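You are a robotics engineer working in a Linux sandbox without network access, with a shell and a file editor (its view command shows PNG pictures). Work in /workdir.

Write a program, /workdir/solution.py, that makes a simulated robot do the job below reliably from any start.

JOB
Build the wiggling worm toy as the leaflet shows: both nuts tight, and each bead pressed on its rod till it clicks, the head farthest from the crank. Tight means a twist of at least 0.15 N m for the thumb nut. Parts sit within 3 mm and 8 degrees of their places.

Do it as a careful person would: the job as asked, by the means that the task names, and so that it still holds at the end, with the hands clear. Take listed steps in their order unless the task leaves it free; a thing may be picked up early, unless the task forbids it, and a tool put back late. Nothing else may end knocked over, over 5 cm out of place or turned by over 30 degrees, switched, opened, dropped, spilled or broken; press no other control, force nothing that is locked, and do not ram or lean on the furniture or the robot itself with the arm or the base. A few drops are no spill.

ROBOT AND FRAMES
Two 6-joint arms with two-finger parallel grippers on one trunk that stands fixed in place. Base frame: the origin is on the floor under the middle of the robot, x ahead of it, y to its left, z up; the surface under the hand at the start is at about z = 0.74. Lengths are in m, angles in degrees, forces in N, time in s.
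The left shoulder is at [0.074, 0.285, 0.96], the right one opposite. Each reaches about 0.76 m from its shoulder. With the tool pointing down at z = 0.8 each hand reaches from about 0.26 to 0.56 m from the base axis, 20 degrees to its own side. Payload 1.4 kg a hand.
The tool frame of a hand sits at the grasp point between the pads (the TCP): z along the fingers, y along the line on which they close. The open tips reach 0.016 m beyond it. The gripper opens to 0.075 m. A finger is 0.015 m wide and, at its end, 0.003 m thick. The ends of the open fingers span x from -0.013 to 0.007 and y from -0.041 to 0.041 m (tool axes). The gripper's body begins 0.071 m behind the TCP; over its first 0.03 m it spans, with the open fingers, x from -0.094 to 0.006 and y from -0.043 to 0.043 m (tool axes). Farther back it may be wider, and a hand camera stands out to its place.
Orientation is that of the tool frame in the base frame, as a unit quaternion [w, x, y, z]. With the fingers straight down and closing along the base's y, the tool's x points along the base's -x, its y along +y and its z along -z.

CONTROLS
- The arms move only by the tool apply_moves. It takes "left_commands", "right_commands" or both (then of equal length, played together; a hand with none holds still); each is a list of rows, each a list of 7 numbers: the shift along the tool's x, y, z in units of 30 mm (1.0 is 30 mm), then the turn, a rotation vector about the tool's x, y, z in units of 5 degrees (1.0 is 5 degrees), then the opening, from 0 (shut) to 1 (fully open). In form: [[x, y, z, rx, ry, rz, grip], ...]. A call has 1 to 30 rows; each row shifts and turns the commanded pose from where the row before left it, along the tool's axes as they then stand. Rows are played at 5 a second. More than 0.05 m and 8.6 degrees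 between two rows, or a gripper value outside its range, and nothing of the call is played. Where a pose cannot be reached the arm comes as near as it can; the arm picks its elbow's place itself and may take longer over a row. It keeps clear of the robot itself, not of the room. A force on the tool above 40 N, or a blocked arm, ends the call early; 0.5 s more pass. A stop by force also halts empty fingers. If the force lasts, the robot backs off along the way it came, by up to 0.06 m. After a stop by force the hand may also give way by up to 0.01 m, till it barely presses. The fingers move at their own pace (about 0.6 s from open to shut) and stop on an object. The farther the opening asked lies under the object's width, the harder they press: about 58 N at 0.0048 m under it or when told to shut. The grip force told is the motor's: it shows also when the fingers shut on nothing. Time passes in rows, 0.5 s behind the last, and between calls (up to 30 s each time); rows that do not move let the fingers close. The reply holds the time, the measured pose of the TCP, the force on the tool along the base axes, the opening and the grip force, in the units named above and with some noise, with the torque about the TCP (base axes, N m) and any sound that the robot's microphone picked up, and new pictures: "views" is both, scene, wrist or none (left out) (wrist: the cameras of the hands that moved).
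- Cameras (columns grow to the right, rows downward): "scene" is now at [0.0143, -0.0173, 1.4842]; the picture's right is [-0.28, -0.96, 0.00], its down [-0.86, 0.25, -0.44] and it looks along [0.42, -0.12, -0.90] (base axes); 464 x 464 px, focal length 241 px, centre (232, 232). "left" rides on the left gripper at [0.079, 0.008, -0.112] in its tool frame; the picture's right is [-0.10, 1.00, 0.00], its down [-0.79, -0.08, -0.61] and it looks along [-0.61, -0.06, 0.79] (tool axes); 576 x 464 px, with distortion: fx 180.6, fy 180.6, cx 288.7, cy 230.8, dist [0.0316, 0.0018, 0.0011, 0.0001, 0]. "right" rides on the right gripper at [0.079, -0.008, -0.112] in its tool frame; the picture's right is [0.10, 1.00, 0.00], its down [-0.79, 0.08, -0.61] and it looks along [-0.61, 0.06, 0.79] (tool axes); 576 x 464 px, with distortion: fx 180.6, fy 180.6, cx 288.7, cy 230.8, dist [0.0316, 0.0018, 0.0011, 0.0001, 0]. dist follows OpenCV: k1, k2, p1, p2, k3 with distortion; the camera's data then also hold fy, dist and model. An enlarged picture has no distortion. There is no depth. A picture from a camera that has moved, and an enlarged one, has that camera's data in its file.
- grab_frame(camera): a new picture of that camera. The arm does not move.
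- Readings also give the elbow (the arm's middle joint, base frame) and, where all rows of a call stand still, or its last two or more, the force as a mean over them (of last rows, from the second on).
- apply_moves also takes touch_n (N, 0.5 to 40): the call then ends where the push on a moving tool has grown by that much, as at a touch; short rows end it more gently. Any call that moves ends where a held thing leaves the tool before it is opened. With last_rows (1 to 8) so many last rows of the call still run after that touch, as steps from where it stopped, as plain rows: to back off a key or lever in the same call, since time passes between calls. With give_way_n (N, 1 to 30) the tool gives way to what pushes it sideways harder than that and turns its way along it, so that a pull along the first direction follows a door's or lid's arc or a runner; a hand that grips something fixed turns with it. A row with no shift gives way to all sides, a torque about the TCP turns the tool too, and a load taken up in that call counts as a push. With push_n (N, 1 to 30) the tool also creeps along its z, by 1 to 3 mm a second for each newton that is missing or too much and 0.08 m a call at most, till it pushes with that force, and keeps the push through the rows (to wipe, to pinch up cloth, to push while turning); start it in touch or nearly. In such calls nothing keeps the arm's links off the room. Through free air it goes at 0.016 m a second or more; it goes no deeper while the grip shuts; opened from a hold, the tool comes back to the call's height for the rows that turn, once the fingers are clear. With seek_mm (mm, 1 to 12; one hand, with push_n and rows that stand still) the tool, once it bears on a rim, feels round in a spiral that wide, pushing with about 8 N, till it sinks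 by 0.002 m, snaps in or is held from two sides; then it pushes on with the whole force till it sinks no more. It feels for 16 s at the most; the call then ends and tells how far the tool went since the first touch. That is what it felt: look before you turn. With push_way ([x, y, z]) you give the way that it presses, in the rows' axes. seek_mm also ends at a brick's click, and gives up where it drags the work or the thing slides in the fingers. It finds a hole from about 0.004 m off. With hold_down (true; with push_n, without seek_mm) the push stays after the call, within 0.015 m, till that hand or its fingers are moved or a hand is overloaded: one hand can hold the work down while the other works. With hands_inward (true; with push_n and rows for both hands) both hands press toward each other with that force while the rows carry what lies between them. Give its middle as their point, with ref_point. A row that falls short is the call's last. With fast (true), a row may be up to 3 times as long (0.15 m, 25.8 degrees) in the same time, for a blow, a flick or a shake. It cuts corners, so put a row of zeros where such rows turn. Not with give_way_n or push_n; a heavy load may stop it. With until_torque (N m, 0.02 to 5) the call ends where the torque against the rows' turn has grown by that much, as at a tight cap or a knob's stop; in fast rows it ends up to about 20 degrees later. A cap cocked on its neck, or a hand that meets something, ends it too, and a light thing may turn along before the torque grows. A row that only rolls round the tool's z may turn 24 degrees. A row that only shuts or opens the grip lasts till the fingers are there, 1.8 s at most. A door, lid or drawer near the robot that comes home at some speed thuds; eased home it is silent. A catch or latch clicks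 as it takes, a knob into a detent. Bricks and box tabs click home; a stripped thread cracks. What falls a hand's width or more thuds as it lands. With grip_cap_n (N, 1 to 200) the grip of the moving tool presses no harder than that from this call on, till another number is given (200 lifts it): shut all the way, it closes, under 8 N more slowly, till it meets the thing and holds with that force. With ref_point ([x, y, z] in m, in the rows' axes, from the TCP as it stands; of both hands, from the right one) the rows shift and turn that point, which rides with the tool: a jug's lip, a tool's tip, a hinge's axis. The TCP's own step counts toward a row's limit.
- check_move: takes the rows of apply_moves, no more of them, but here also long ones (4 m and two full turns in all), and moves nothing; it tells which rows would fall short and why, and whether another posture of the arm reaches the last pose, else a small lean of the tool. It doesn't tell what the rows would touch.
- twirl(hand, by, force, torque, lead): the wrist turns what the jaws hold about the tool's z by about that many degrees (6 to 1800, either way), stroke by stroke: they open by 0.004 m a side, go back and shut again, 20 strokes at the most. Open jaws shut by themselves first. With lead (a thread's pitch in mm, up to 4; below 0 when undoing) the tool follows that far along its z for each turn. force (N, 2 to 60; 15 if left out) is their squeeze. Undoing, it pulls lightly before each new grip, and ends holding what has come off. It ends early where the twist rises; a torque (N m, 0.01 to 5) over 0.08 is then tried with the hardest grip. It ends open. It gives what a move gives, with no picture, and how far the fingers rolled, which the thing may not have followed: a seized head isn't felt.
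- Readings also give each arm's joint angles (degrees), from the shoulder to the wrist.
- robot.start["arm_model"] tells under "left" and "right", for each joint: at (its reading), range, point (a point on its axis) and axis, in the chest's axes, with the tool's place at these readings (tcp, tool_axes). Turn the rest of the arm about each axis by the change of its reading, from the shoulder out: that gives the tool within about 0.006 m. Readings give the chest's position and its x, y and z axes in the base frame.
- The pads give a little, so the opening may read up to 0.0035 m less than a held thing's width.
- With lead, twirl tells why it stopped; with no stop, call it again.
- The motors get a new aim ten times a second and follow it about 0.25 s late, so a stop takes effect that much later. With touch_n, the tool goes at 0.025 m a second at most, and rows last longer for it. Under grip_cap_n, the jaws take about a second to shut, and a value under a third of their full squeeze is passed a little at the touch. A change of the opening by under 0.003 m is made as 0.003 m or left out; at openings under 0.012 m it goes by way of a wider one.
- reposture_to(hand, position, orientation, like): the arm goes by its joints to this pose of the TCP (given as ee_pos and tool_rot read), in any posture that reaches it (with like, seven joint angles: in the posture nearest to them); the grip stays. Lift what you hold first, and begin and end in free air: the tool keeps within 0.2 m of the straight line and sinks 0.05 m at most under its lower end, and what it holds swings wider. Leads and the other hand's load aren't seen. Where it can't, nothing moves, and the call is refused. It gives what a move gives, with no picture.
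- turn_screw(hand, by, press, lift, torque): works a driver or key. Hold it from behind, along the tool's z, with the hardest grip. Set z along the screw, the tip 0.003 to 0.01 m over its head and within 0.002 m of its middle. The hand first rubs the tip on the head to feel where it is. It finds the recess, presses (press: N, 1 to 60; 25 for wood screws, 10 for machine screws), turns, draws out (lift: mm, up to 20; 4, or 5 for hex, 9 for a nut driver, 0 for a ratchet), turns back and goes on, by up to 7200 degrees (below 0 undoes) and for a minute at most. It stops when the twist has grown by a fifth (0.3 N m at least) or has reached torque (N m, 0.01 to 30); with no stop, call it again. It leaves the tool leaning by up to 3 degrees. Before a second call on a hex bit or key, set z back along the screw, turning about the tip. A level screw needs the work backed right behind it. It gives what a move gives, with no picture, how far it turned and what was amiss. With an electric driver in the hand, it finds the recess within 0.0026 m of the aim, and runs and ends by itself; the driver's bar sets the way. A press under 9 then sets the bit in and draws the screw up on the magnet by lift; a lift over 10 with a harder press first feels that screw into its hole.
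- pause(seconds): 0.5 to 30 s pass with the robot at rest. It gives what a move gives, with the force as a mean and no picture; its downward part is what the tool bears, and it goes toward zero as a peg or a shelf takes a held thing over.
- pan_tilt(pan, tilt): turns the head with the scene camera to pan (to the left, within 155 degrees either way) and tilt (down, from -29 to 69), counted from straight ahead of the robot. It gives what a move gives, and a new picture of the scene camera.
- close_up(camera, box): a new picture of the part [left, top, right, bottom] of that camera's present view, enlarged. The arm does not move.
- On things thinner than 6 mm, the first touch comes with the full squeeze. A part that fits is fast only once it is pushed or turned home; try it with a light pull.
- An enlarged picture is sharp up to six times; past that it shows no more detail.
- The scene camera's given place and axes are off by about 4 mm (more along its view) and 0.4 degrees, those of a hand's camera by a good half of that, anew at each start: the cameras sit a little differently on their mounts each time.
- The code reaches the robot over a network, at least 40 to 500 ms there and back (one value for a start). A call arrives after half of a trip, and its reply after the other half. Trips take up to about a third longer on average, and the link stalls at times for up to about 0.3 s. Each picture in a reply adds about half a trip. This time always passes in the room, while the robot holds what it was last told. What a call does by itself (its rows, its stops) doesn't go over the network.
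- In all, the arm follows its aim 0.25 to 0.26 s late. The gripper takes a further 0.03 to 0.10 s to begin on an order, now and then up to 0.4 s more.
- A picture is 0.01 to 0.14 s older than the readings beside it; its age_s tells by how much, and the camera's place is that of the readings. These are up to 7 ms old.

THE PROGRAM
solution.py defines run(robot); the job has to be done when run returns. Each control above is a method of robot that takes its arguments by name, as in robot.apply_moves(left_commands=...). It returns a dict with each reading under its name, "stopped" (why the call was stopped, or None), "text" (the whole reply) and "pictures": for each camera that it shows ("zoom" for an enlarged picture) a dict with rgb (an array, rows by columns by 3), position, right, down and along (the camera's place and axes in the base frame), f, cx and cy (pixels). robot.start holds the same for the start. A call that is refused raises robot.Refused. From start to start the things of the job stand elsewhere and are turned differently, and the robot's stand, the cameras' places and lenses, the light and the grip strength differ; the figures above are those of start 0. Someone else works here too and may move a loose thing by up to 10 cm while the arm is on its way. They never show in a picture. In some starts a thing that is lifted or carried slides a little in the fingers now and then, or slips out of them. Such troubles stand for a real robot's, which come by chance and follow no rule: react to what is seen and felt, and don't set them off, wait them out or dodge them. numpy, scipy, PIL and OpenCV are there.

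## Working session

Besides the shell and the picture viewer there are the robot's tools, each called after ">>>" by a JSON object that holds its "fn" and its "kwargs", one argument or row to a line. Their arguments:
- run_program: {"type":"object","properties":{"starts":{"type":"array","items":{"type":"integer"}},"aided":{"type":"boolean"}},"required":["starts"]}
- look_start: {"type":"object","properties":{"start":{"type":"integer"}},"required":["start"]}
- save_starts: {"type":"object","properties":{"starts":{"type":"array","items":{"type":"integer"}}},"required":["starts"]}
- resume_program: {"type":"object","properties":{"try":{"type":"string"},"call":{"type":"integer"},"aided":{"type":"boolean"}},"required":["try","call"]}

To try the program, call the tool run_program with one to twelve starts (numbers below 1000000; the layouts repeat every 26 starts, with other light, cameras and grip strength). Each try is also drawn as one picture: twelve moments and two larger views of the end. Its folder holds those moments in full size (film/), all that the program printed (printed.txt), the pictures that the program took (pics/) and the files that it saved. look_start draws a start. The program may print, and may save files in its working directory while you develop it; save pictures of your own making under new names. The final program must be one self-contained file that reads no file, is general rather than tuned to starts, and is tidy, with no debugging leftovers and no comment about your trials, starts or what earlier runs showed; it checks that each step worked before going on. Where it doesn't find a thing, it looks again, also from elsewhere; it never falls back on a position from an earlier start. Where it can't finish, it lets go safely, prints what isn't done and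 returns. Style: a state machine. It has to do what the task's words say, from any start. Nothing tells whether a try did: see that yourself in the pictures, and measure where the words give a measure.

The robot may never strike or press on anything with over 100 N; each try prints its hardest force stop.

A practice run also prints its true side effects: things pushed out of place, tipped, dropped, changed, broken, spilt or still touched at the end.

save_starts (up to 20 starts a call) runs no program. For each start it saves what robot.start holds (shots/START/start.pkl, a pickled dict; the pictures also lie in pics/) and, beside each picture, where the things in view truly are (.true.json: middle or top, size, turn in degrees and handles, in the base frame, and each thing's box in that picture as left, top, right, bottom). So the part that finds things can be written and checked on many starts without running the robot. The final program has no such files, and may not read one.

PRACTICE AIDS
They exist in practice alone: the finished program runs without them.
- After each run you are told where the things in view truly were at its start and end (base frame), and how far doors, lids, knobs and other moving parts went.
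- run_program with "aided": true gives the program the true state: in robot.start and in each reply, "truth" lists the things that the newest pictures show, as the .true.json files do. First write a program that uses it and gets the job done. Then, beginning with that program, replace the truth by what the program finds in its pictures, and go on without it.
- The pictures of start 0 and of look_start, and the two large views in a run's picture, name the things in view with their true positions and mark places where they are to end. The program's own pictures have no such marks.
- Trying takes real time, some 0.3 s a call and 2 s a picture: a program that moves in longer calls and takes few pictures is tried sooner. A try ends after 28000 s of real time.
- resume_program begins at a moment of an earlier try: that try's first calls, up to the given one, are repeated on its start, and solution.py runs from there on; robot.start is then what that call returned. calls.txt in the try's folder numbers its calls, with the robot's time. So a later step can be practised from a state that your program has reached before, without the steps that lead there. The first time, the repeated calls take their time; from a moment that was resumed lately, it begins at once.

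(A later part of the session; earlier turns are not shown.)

View /workdir/v/a.png

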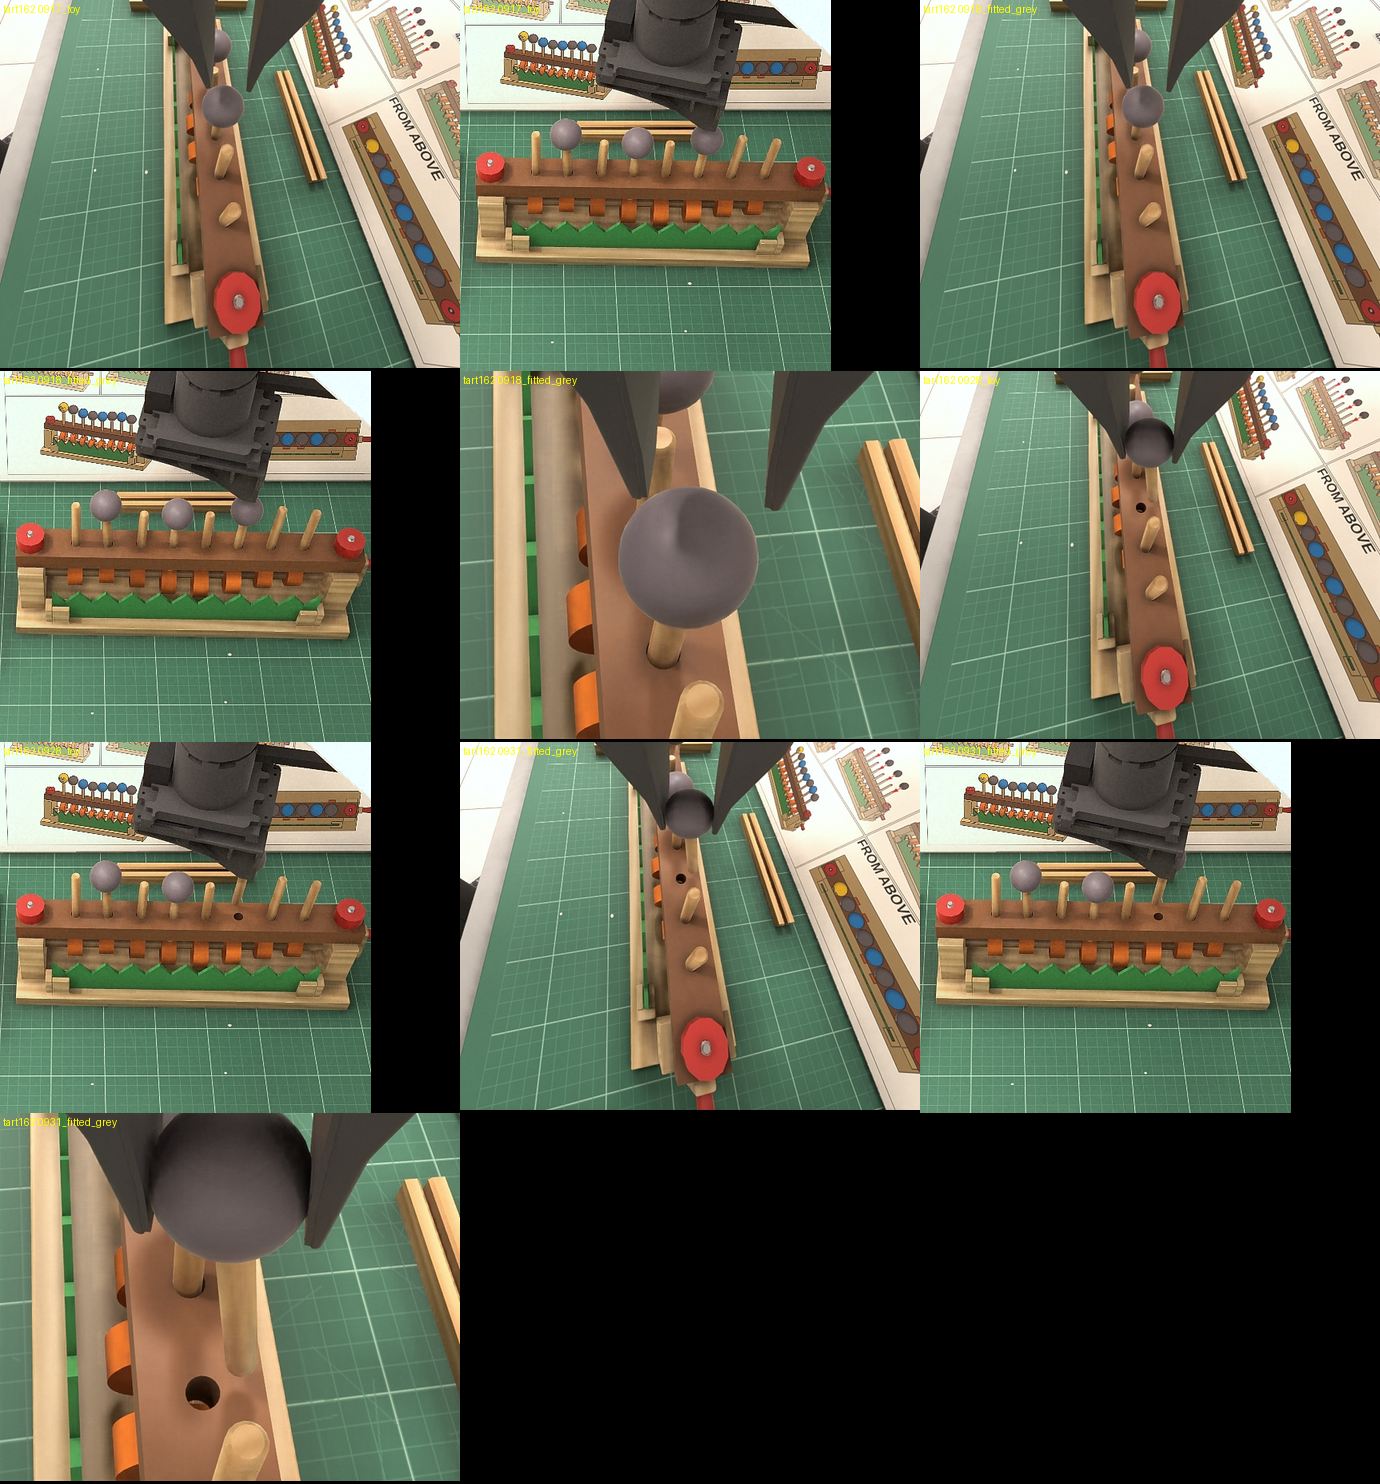

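```bash
cd /workdir; wc -l src/*.py; ls runs | tail -15
```

```text
   421 src/arm.py
    69 src/bead.py
   136 src/dev.py
   380 src/find.py
   155 src/fit.py
     7 src/head.py
   740 src/job.py
   164 src/kin.py
   179 src/kit.py
   224 src/plan.py
   190 src/view.py
  2665 total
038_start131
038_start143
038_start151
039_start156
039_start157
039_start158
039_start160
039_start161
039_start162
039_start164
039_start165
039_start172
039_start173
039_start174
039_start181
```

```bash
cd /workdir; cat src/job.py | sed -n 1,420p
```

```text
# ---------------------------------------------------------------- the job
NAMES = {"card": "grass card", "bar": "guide bar", "nut": "thumb nut {}", "rod": "push rod {}",
         "grey": "grey bead on rod {}", "blue": "blue bead on rod {}", "head": "head on rod {}"}
# The points of a part that have to meet their holes, slots or pins.
KEYS = {"card": [mm(0, 118, 0), mm(0, -118, 0)], "bar": [vec(0, y, -BAR_HALF[2]) for y in STUD_Y],
        "nut": [-NUT_HALF * EZ], "rod": [-ROD_HALF * EZ], **{kind: [-BEAD_FLAT * EZ] for kind in BEADS}}
ZOOM = {"card": 0.12, "bar": 0.12, "nut": 0.06, "rod": 0.12, **{kind: 0.06 for kind in BEADS}}
PROUD = {"card": 0.0, "bar": 0.0, "nut": 0.006, "rod": 0.0, **{kind: 0.001 for kind in BEADS}}  # before it is fastened
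SOCKETS = {"card": HOLDER[1][2] - CARD_START[2], "rod": RACK[1][2]}  # how deep they stand in the holder and the rack
OFFSETS = 0.001 * np.array([0 * EX, 0 * EX, -EX, 0 * EX, EX, EY, -EY])
NOOKS = np.array([mm(x, y, 0) for x in (-140, 75) for y in (-440, -260, -80, 100, 290)] + [mm(200, -330, 0)])
MOST_TRIES, MOST_TROUBLES = 24, 30
BEARING = 9.0  # N with which a hand keeps the toy from turning along with a nut
SWAY = 0.003  # how far a bead may be from its place

State = enum.Enum("State", "SURVEY CALIBRATE CHOOSE SEARCH EXAMINE APPROACH TAKE INSERT SET_DOWN RELEASE "
                           "SCREW TIGHTEN PRESS INSPECT ALIGN FACE STRAIGHTEN RECOVER GIVE_UP DONE")


class Fitting:
    """The way of a held part down into a seat. seat() gives its pose there and how far above that it first touches."""

    def __init__(self, arm, seat, goal):
        self.arm, self.seat, self.kind, self.tilts = arm, seat, arm.held.kind, [3, -6, 9, -12, 6]
        home, self.entry = seat()
        self.spin = Pose(home.R.T @ goal.R)
        self.keys = self.spin.inv() @ np.array(KEYS[self.kind])

    def goal(self):
        return self.seat()[0] @ self.spin

    def above(self, height, shift=0 * EZ, yaw=0.0):
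        """Pose of the hand that holds the part so high above its first touch."""
        return self.goal().turned(turn(EZ, yaw)).shifted((self.entry + height) * EZ + shift) @ self.arm.in_hand.inv()

    def misses(self):
        return self.arm.load @ self.keys - self.goal() @ self.keys

    def depth(self):
        return max(self.entry - self.misses()[:, 2].max() - 0.001, 0)

    def is_in(self, within):
        log("   miss", *self.misses() * 1e3, "entry", self.entry * 1e3)  # DEV
        return self.misses()[:, 2].max() < PROUD[self.kind] + within

    def feel_in(self, offset):
        """Sets the part down lightly, rubs it toward its hole whenever it doesn't sink, and follows it down."""
        arm, points = self.arm, self.arm.in_hand @ self.keys
        lead, yaw = offset + 0.0005 * unit((arm.chain.base - arm.tool.p) * (1, 1, 0)), 0.0
        arm.settle(self.above(0.003, lead), 0.002, points, 1)
        arm.look()
        arm.settle(self.above(0.003, lead), 0.0009, points, 3)
        log("   hover", *self.misses() * 1e3)  # DEV
        arm.move(self.above(-0.004, lead), 0.015, free=False)
        rubs, reached = 2 if self.kind in BEADS else 6, 0.0
        while not self.is_in(0.0012):
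            misses, depth = self.misses(), self.depth()
            height = max(-0.004 - min(4 * depth, depth + 0.014), PROUD[self.kind] - self.entry - 0.003)
            if depth > reached + 0.001:
                lead, offset, yaw, reached = 0 * EZ, 0 * EZ, 0.0, depth
                arm.move(self.above(height), 0.025, free=False)
                continue
            if rubs == 0:
                break
            lead = np.clip(lead - 0.8 * (misses.mean(0) - offset), -0.004, 0.004) * (1, 1, 0)
            if len(misses) > 1:
                yaw = np.clip(yaw - 0.8 * heading(arm.load @ self.goal().inv()), -1.5, 1.5)
            ways = [lead + 0.002 * R[:, 0] for R in ROUND[::4]] + [lead]
            arm.follow([arm.angles(self.above(height, way, yaw)) for way in ways], free=False)
            rubs -= 1
            if rubs % 2:
                arm.look()
        return self.is_in(0.005)

    def lay(self):
        """Sets the part down on level ground. Tells whether it has got there."""
        self.arm.settle(self.above(0.004), 0.0015, tries=2)
        self.arm.look()
        self.arm.move(self.above(-0.002), 0.015, free=False)
        log("   down", *self.misses() * 1e3)  # DEV
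        return self.misses()[:, 2].mean() < 0.005

    def withdraw(self):
        """Draws the part straight up. A rod that was wedged is held aslant, and is tried at another slant next."""
        arm, depth = self.arm, self.depth()
        arm.move(arm.tool.shifted((depth + STAND_OFF[self.kind]) * EZ), 0.04)
        if self.kind == "rod" and 0.002 < depth < 0.018 and self.tilts:
            arm.in_hand = arm.in_hand.turned(turn(EY, self.tilts.pop(0)), arm.in_hand @ self.keys[0])


class Job:
    """The state machine. Each state has a method of its name, which gives the next state."""

    def __init__(self, robot):
        self.arms = [Arm(robot, side) for side in ("left", "right")]
        self.head, self.bench = Head(robot, self.arms), None
        self.todo, self.tries, self.flaws = list(STEPS), collections.Counter(), []
        self.arm, self.part, self.plan, self.stroke = self.arms[0], None, None, None
        self.gaze, self.leaning = 0.0, []
        self.troubles = (Slipped, Hindered, robot.Refused, np.linalg.LinAlgError)

    def run(self, state=State.SURVEY):
        while state is not State.DONE:
            state = dev_hook(self, state)  # DEV
            try:
                state = getattr(self, state.name.lower())()
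            except self.troubles as trouble:
                print(f"{state.name.lower()}: {trouble}")
                log("TROUBLE", repr(trouble))  # DEV
                state = State.DONE if state is State.GIVE_UP else State.RECOVER

    # ---- helpers
    def room(self, *without, margin=0.0):
        return self.bench.room(self.arm.held, *without, margin=margin) if self.bench else Room()

    def try_again(self, what, most):
        self.tries[what] += 1
        return self.tries[what] <= most

    def step_done(self):
        self.todo.pop(0)
        self.bench.leeway = 0.0
        return State.CHOOSE

    def park(self, *arms):
        for arm in arms:
            if arm.tool.gap(arm.rest)[0] > 0.03:
                arm.travel(self.room(), arm.rest)

    def use(self, arm):
        self.park(*(other for other in self.arms if other is not arm))
        self.arm = arm

    def view_from(self, point, tools, costs):
        """Brings an open hand to the best of some poses to see a point from. Tells whether it can get to one."""
        costs = costs + 8 * self.bench.hidden_share(point, tools @ self.arm.mount.p)
        for _ in range(3):
            arm, tool = best_pose(self.arms, self.room(margin=0.007), tools, costs, 0.056, 0.02)
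            if arm is None:
                break
            self.use(arm)
            if arm.route(self.room(), tool) is not None:
                arm.travel(self.room(), tool, 0.056)
                return True
            costs = np.where(np.linalg.norm(tools.R - tool.R, axis=(1, 2)) < 0.6, np.inf, costs)
        return False

    def view_place(self, kind, place):
        point = self.bench.home(kind, place)[0].p * (1, 1, 0) + (MAT_Z + 0.14) * EZ
        return self.view_from(point, *all_round(point + mm(-30, 0, 40), 25))

    def toy_view(self):
        view = self.head.zoom(self.bench.toy @ mm(0, 0, 70), 0.35)
        self.head.follow_mat(view)
        return view

    def watch_toy(self):
        """Views from the working hand and from the head, by which the hand and the toy are followed."""
        views = [self.toy_view(), self.arm.look()][::-1]
        if self.arm.held:
            self.arm.held.pose = self.arm.load
        if not self.bench.track_toy(views):
            raise Hindered("the toy isn't seen where it was")
        return views

    def measure_load(self, views):
        """Measures how the held part sits in the fingers. Tells whether the views show it well enough."""
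        arm, part = self.arm, self.arm.held
        long = part.kind in ("card", "bar")
        views = views + [arm.zoom(arm.tool @ PAD if long else arm.load.p, ZOOM[part.kind])]
        part.pose = arm.load
        tilt = (1, 3, 1) if long else (1, 1, 0) if part.kind == "rod" else (1, 3, 4)
        in_pads = dict(axes=hanging(arm.tool.R[:, 1]), pivot=arm.tool @ PAD if long else None)
        fit = self.bench.fit(views, part.kind, arm.load, FINE, mm(1.3, 0.7, 1.2), tilt, **in_pads)
        guesses = [arm.load]
        if fit.share < 0.7:
            guesses += self.bench.seek(views, part.kind, arm.load, mm(11, 1, 20 if long else 14), (0, 15, 0), **in_pads)
        slid = max((self.bench.fit(views, part.kind, guess, reaches, mm(6, 1, 6), (1, 8, 2), **in_pads)
                    for guess, reaches in zip(guesses, (WIDE, FINE, FINE))), key=lambda f: f.share)
        log("   in hand", fit.x[:3] * 1e3, np.degrees(fit.x[3:6]) if len(fit.x) > 4 else "", (arm.load.inv() @ slid.pose).p * 1e3, fit.share, fit.count, slid.share)  # DEV
        fit = slid if slid.share > max(fit.share + 0.08, 0.5) and slid.count > fit.count + 7 else fit
        dbg("hand_" + part.kind, views, fit, pose=fit.pose, tool=arm.tool, toy=self.bench.toy, before=arm.load)  # DEV
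        if fit.share < (0.5 if long else 0.35):
            return False
        part.pose, arm.in_hand = fit.pose, arm.tool.inv() @ fit.pose
        return True

    def let_go(self):
        """Opens the fingers a little and lifts them off the part."""
        arm = self.arm
        if arm.held:
            arm.held.pose, arm.held = arm.load, None
        arm.grip(min(arm.width + 0.008, JAWS))
        arm.move(backed(arm.tool, LIFT), 0.05)

    def still_lies(self, views):
        """Whether the chosen part lies where it was seen. If it is gone, it is looked for round about.
        Where the hand can't see it from above, it gets one try by feel before that."""
        bench, part, before = self.bench, self.part, self.part.pose
        if not bench.confirm(views, part):
            views = [views[0], self.head.zoom(before.p, 0.34)]
            if not bench.confirm(views[1:], part):
                hidden = not any(bench.shows(view, part) for view in views)
                if hidden and not part.bad_grips:
                    return True
                bench.parts.remove(part)
                bench.update(views[:1], [part.kind], before.p, 0.13)
                bench.empty_spots += [before.p] * (part.kind in ROUND_KINDS and not hidden)
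                return False
        return before.gap(part.pose)[0] < 0.008 and angle(before.R[:, 2], part.pose.R[:, 2]) < 8

    def sits(self, part):
        """Looks at a fitted part, and tells whether it is at its place."""
        bench, views = self.bench, self.watch_toy()
        if part.kind not in ("card", "bar"):
            views.append(self.arm.zoom(part.pose.p + 0.02 * (part.kind == "rod") * EZ, ZOOM[part.kind]))
        return bench.confirm(views, part) and bench.is_home(part, PROUD[part.kind])

    def arrived(self, kind, place):
        """Looks whether a part has got to its place, and notes it there if so."""
        bench = self.bench
        part = Part(kind, bench.home(kind, place)[0].shifted(PROUD[kind] * EZ), place)
        if not self.sits(part):
            return False
        if kind == "bar":
            part.pose = bench.home(kind, place)[0]
        bench.parts.append(part)
        self.part = part
        return True

    # ---- finding the work
    def survey(self):
        """Finds the toy's frame, the mat's grid and the parts from the head."""
        head = self.head
        self.park(*self.arms)
        for pan, tilt in ((0, 57), (-15, 62), (15, 62), (0, 45), (-35, 50), (35, 50)):
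            head.turn(pan, tilt)
            along = head.pose.R[:, 2]
            whole = head.zoom(head.pose.p + along * (MAT_Z - head.pose.p[2]) / along[2], 0.9)
            toy = rough_toy(whole)
            if toy is None:
                continue
            views = [head.zoom(toy @ vec(x, y, 0), 0.36) for x in (-0.11, 0.1) for y in (-0.3, -0.06, 0.18)]
            mat = head.locate(views, find_mat(views, toy.p))
            toy = mat and rough_toy(head.place(whole))
            fit = toy and Bench(toy).fit(views, "frame", toy, np.r_[mm(10, 8), ROUGH], mm(10, 10, 0), (0, 0, 3))
            if fit and fit.share > 0.3:
                break
        else:
            raise Hindered("the toy's frame is nowhere to be seen")
        self.bench = Bench(fit.pose)
        for arm in self.arms:
            arm.mat = mat
        self.bench.update(views, NAMES)
        for part in self.bench.parts:
            part.maybe_tipped &= bool(self.bench.floor_under(part.pose.p, 0.003) < MAT_Z)
        log("site", fit.pose.p * 1e3, heading(fit.pose), fit.share, self.bench.missing())  # DEV
        dbg("survey", views, toy=fit.pose, pts=[p.pose.p for p in self.bench.parts])  # DEV
        return State.CALIBRATE

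    def calibrate(self):
        """Lets each hand see the mat from a few poses, to learn how its readings are off."""
        for arm in self.arms:
            sign = arm.chain.sign
            for farthest, y, z, yaw, pitch in ((-75, -170, 200, 0, 15), (-75, -30, 150, 20, 35), (60, -70, 150, 80, 25),
                                               (-75, -100, 150, 60, 25), (-75, -60, 190, 40, 10), (-30, -120, 170, 25, 25)):
                if not arm.is_calibrated:
                    tools = self.bench.site @ stacked(Pose(tool_axes(sign * yaw, pitch), mm(x, sign * y, z))
                                                      for x in range(farthest, -76, -15))
                    self.use(arm)
                    arm.travel(self.room(), tools[np.argmin(np.maximum(arm.strain(tools), 1.0))])
                    if arm.fingers_seen < 0.6:
                        arm.find_fingers()
                    arm.look()
            if not arm.is_calibrated:
                raise Hindered(f"the {arm.side} hand doesn't see the mat or its fingers")
        return State.SEARCH if self.bench.missing() else State.CHOOSE

    def choose(self):
        """Picks the next step, the part for it and the grip."""
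        if not self.todo:
            return State.INSPECT
        arms, bench, (kind, place) = self.arms, self.bench, self.todo[0]
        if not self.try_again((kind, place), MOST_TRIES):
            return State.GIVE_UP
        if self.part and self.part not in bench.parts and self.part.kind in bench.missing():
            return State.SEARCH
        self.part, loose = bench.fitted(kind, place), bench.loose(kind)
        if self.part:
            return State.SCREW if kind == "nut" else State.PRESS if kind in BEADS else self.step_done()
        plans = {part: best_plan(arms, bench, part, place) for part in loose if bench.is_ready(part)}
        if kind in ROUND_KINDS and not any(plans.values()):
            plans = {part: best_rest(arms, bench, part, place) for part in loose if not part.maybe_tipped}
        if any(plans.values()):
            self.part, self.plan = min((pair for pair in plans.items() if pair[1]), key=lambda pair: pair[1].cost)
            return State.APPROACH
        self.part = next((part for part in loose if part.maybe_tipped), None)
        return State.EXAMINE if self.part else State.SEARCH

    def search(self):
        """Looks for missing parts: at the next step's place, from the head, then with the hands, first where
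        one was last seen. If none is missing but none can be taken, it looks for the loose ones anew and
        lets the hands come closer to things."""
        bench, (kind, place) = self.bench, self.todo[0]
        if not self.try_again(("search", kind, place), 6):
            return State.GIVE_UP
        near, self.part = self.part.pose.p if self.part else bench.site @ NOOKS[1], None
        if not bench.missing():
            bench.parts = [part for part in bench.parts if part.place is not None or part.kind not in ROUND_KINDS + (kind,)]
            bench.leeway += 0.0007
        elif kind in bench.missing() and self.tries["insert", kind, place] and not bench.fitted(kind, place):
            if self.view_place(kind, place) and self.arrived(kind, place):
                return State.CHOOSE
        self.park(*self.arms)
        bench.track_toy([self.toy_view()])
        views = [self.head.zoom(bench.site @ vec(x, y, 0), 0.34) for x in (-0.11, 0.12) for y in (-0.42, -0.2, 0.02, 0.24)]
        bench.update(views, bench.missing())
        dbg("search", views, toy=bench.toy, pts=[p.pose.p for p in bench.parts])  # DEV
        spots = [vec(*near[:2], MAT_Z), *bench.site @ NOOKS]
        while spots and bench.missing():
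            near = spots.pop(int(np.argmin([norm(spot - near) for spot in spots])))
            if self.view_from(near, *all_round(near + 0.16 * EZ, 10)):
                view = self.arm.look()
                bench.update([view], bench.missing())
                dbg("sweep", view, toy=bench.toy, pts=[p.pose.p for p in bench.parts])  # DEV
        if bench.missing():
            bench.empty_spots.clear()
        log("   missing", bench.missing())  # DEV
        return State.CHOOSE

    def examine(self):
        """Looks at a bead from several sides till its hole shows, or its low middle tells that it stands on its flat."""
        bench, bead = self.bench, self.part
        tools, costs = all_round(bead.pose.p + 0.01 * EZ, 36, mm(-22, 0, 44))
        eyes = tools @ self.arm.mount.p - bead.pose.p
        eyes /= np.linalg.norm(eyes, axis=1, keepdims=True)
        expected = [-bead.pose.R[:, 2]] * 200 if bead.pose.R[2, 2] < 0.7 else []
        unseen, close, spots, pose, height = np.vstack([spread_ways(450)[160:]] + expected), [], [], None, BEAD_FLAT
        for _ in range(4):
            news = np.sum(eyes @ unseen.T > 0.35, 1)
            if not self.view_from(bead.pose.p, tools, np.where(news > 5, 0.3 * costs - 5 * news / (news.max() + 1), np.inf)):
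                break
            views = [self.arm.look(), self.arm.zoom(bead.pose.p, ZOOM[bead.kind])]
            fit = bench.fit(views[1:], bead.kind, bead.pose, WIDE, 0.004)
            if fit.share < 0.42 and not self.still_lies(views):
                return State.CHOOSE
            dbg("examine", views[1], fit, pose=fit.pose, toy=bench.toy)  # DEV
            pose, unseen = pose_by_hole(views[1], fit.pose.p), unseen[~shown(views[1], bead.pose.p, unseen, 0.35)]
            spots.append(darkest_spot(views[1], fit.pose.p))
            if views[0].located:
                close.append(views[1])
            if len(close) > 1:
                fit = bench.fit(close, bead.kind, fit.pose, WIDE, 0.004)
                bead.pose, height = fit.pose if fit.share > 0.55 else bead.pose, fit.pose.p[2] - bench.floor_under(fit.pose.p)
            if pose or height < BEAD_FLAT:
                break
        if pose is None and height > BEAD_FLAT + 0.0003 and bench.is_level(bead.pose.p):
            pose = Pose(swing(-EZ, max(spots + [(0.18, unseen.sum(0) - EZ)], key=lambda spot: spot[0])[1]))
        bead.pose, bead.maybe_tipped = Pose(pose and pose.R, bead.pose.p), False
        log("   tilt", angle(bead.pose.R[:, 2], EZ), "unseen", len(unseen), "height", height * 1e3, truth_near(bead.pose.p))  # DEV
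        return State.CHOOSE

    # ---- fitting a part
    def gape(self):
        """The opening that just clears the chosen part. The card may stand aslant between the fingers."""
        ends = self.plan.tool.inv() @ self.part.pose @ np.outer([HOLDER[1][2], CARD_HEIGHT], EZ)
        return self.plan.width + 2 * np.abs(ends[:, 1]).max() * (self.part.kind == "card")

    def approach(self):
        """Brings the open hand over the part and checks that it still lies there, with nothing new beside it."""
        plan, part, bench = self.plan, self.part, self.bench
        self.use(plan.arm)
        log("   plan", plan.arm.side, plan.cost, "at", bench.toy.inv() @ part.pose.p * 1e3, plan.arm.angles(plan.tool).round(), "pitch", np.degrees(np.arcsin(-plan.tool.R[2, :2])), "" if plan.is_home else (bench.site.inv() @ plan.goal.p * 1e3, round(angle(plan.goal.R[:, 2], EZ))))  # DEV
        above, wide = backed(plan.tool, LIFT), min(self.gape() + 0.026, JAWS)
        roomy = self.arm.clearance(self.room(), stacked([above]), wide)[0] > 0.005
        self.arm.travel(self.room(), above, wide if roomy else self.gape() + 0.012)
        views, before, known = [self.arm.look(), self.arm.zoom(plan.tool @ PAD, ZOOM[part.kind])], part.pose, len(bench.parts)
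        if not self.still_lies(views):
            return State.CHOOSE
        tipped = part.kind in BEADS and pose_by_hole(views[1], part.pose.p)
        bench.update(views[:1], ROUND_KINDS, plan.tool.p, 0.07)
        if len(bench.parts) > known or (tipped and angle(tipped.R[:, 2], before.R[:, 2]) > 8):
            part.pose = tipped or part.pose
            return State.CHOOSE
        moved = Pose(None, part.pose.p - before.p) if part.kind == "card" else part.pose @ before.inv()
        self.plan = plan._replace(tool=moved @ plan.tool)
        return State.TAKE

    def take(self):
        """Grips the part and lifts it."""
        arm, plan, part, is_card = self.arm, self.plan, self.part, self.part.kind == "card"
        arm.opening = self.gape() + 0.012
        arm.settle(backed(plan.tool, 0.02), 0.002, tries=2)
        arm.move(backed(plan.tool, 0.004), 0.04)
        view = arm.look()
        if part.kind in ("card", "bar") and not self.still_lies([view]):
            arm.move(backed(plan.tool, LIFT))
            return State.CHOOSE
        if arm.settle(plan.tool, 0.001, tries=3) > (0.006 if is_card else 0.003):
            arm.move(backed(plan.tool, LIFT))
            raise Hindered("something is in the fingers' way")
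        arm.grip(0)
        for rise in mm(4, 2, 2, 0):
            if is_card and arm.width > 1.1 * plan.width:
                log("   binds", arm.width * 1e3, (arm.tool.p - plan.tool.p) * 1e3)  # DEV
                arm.send([arm.aim.shifted(rise * EZ)] * 10)  # helps a card that binds to ride up
        log("   gripped", arm.width * 1e3, (arm.tool.p - plan.tool.p) * 1e3, arm.reply[arm.side + "_gripper_force"])  # DEV
        if not 0.9 * plan.width - 0.0017 < arm.width < 1.1 * plan.width + 0.0003:
            raise Hindered("the fingers don't hold the part as they should")
        in_hand = arm.tool.inv() @ plan.tool @ plan.in_hand
        arm.held, arm.in_hand = part, Pose(plan.in_hand.R, in_hand.p * (1, 0, 1))
        top = backed(arm.tool if is_card else plan.tool, LIFT)
        arm.move(top, 0.025 if is_card else 0.04, free=not is_card)
        for pull in (2, 3, 4, 6, 8, 10):
            if is_card and top.p[2] - arm.tool.p[2] > 0.6 * LIFT:
                arm.push([arm.tool] * 4, -pull)  # a straight pull frees a card that is wedged
                log("   pull", pull, (arm.tool.p - plan.tool.p) * 1e3, arm.force)  # DEV
                arm.move(top, 0.025, free=False)
```

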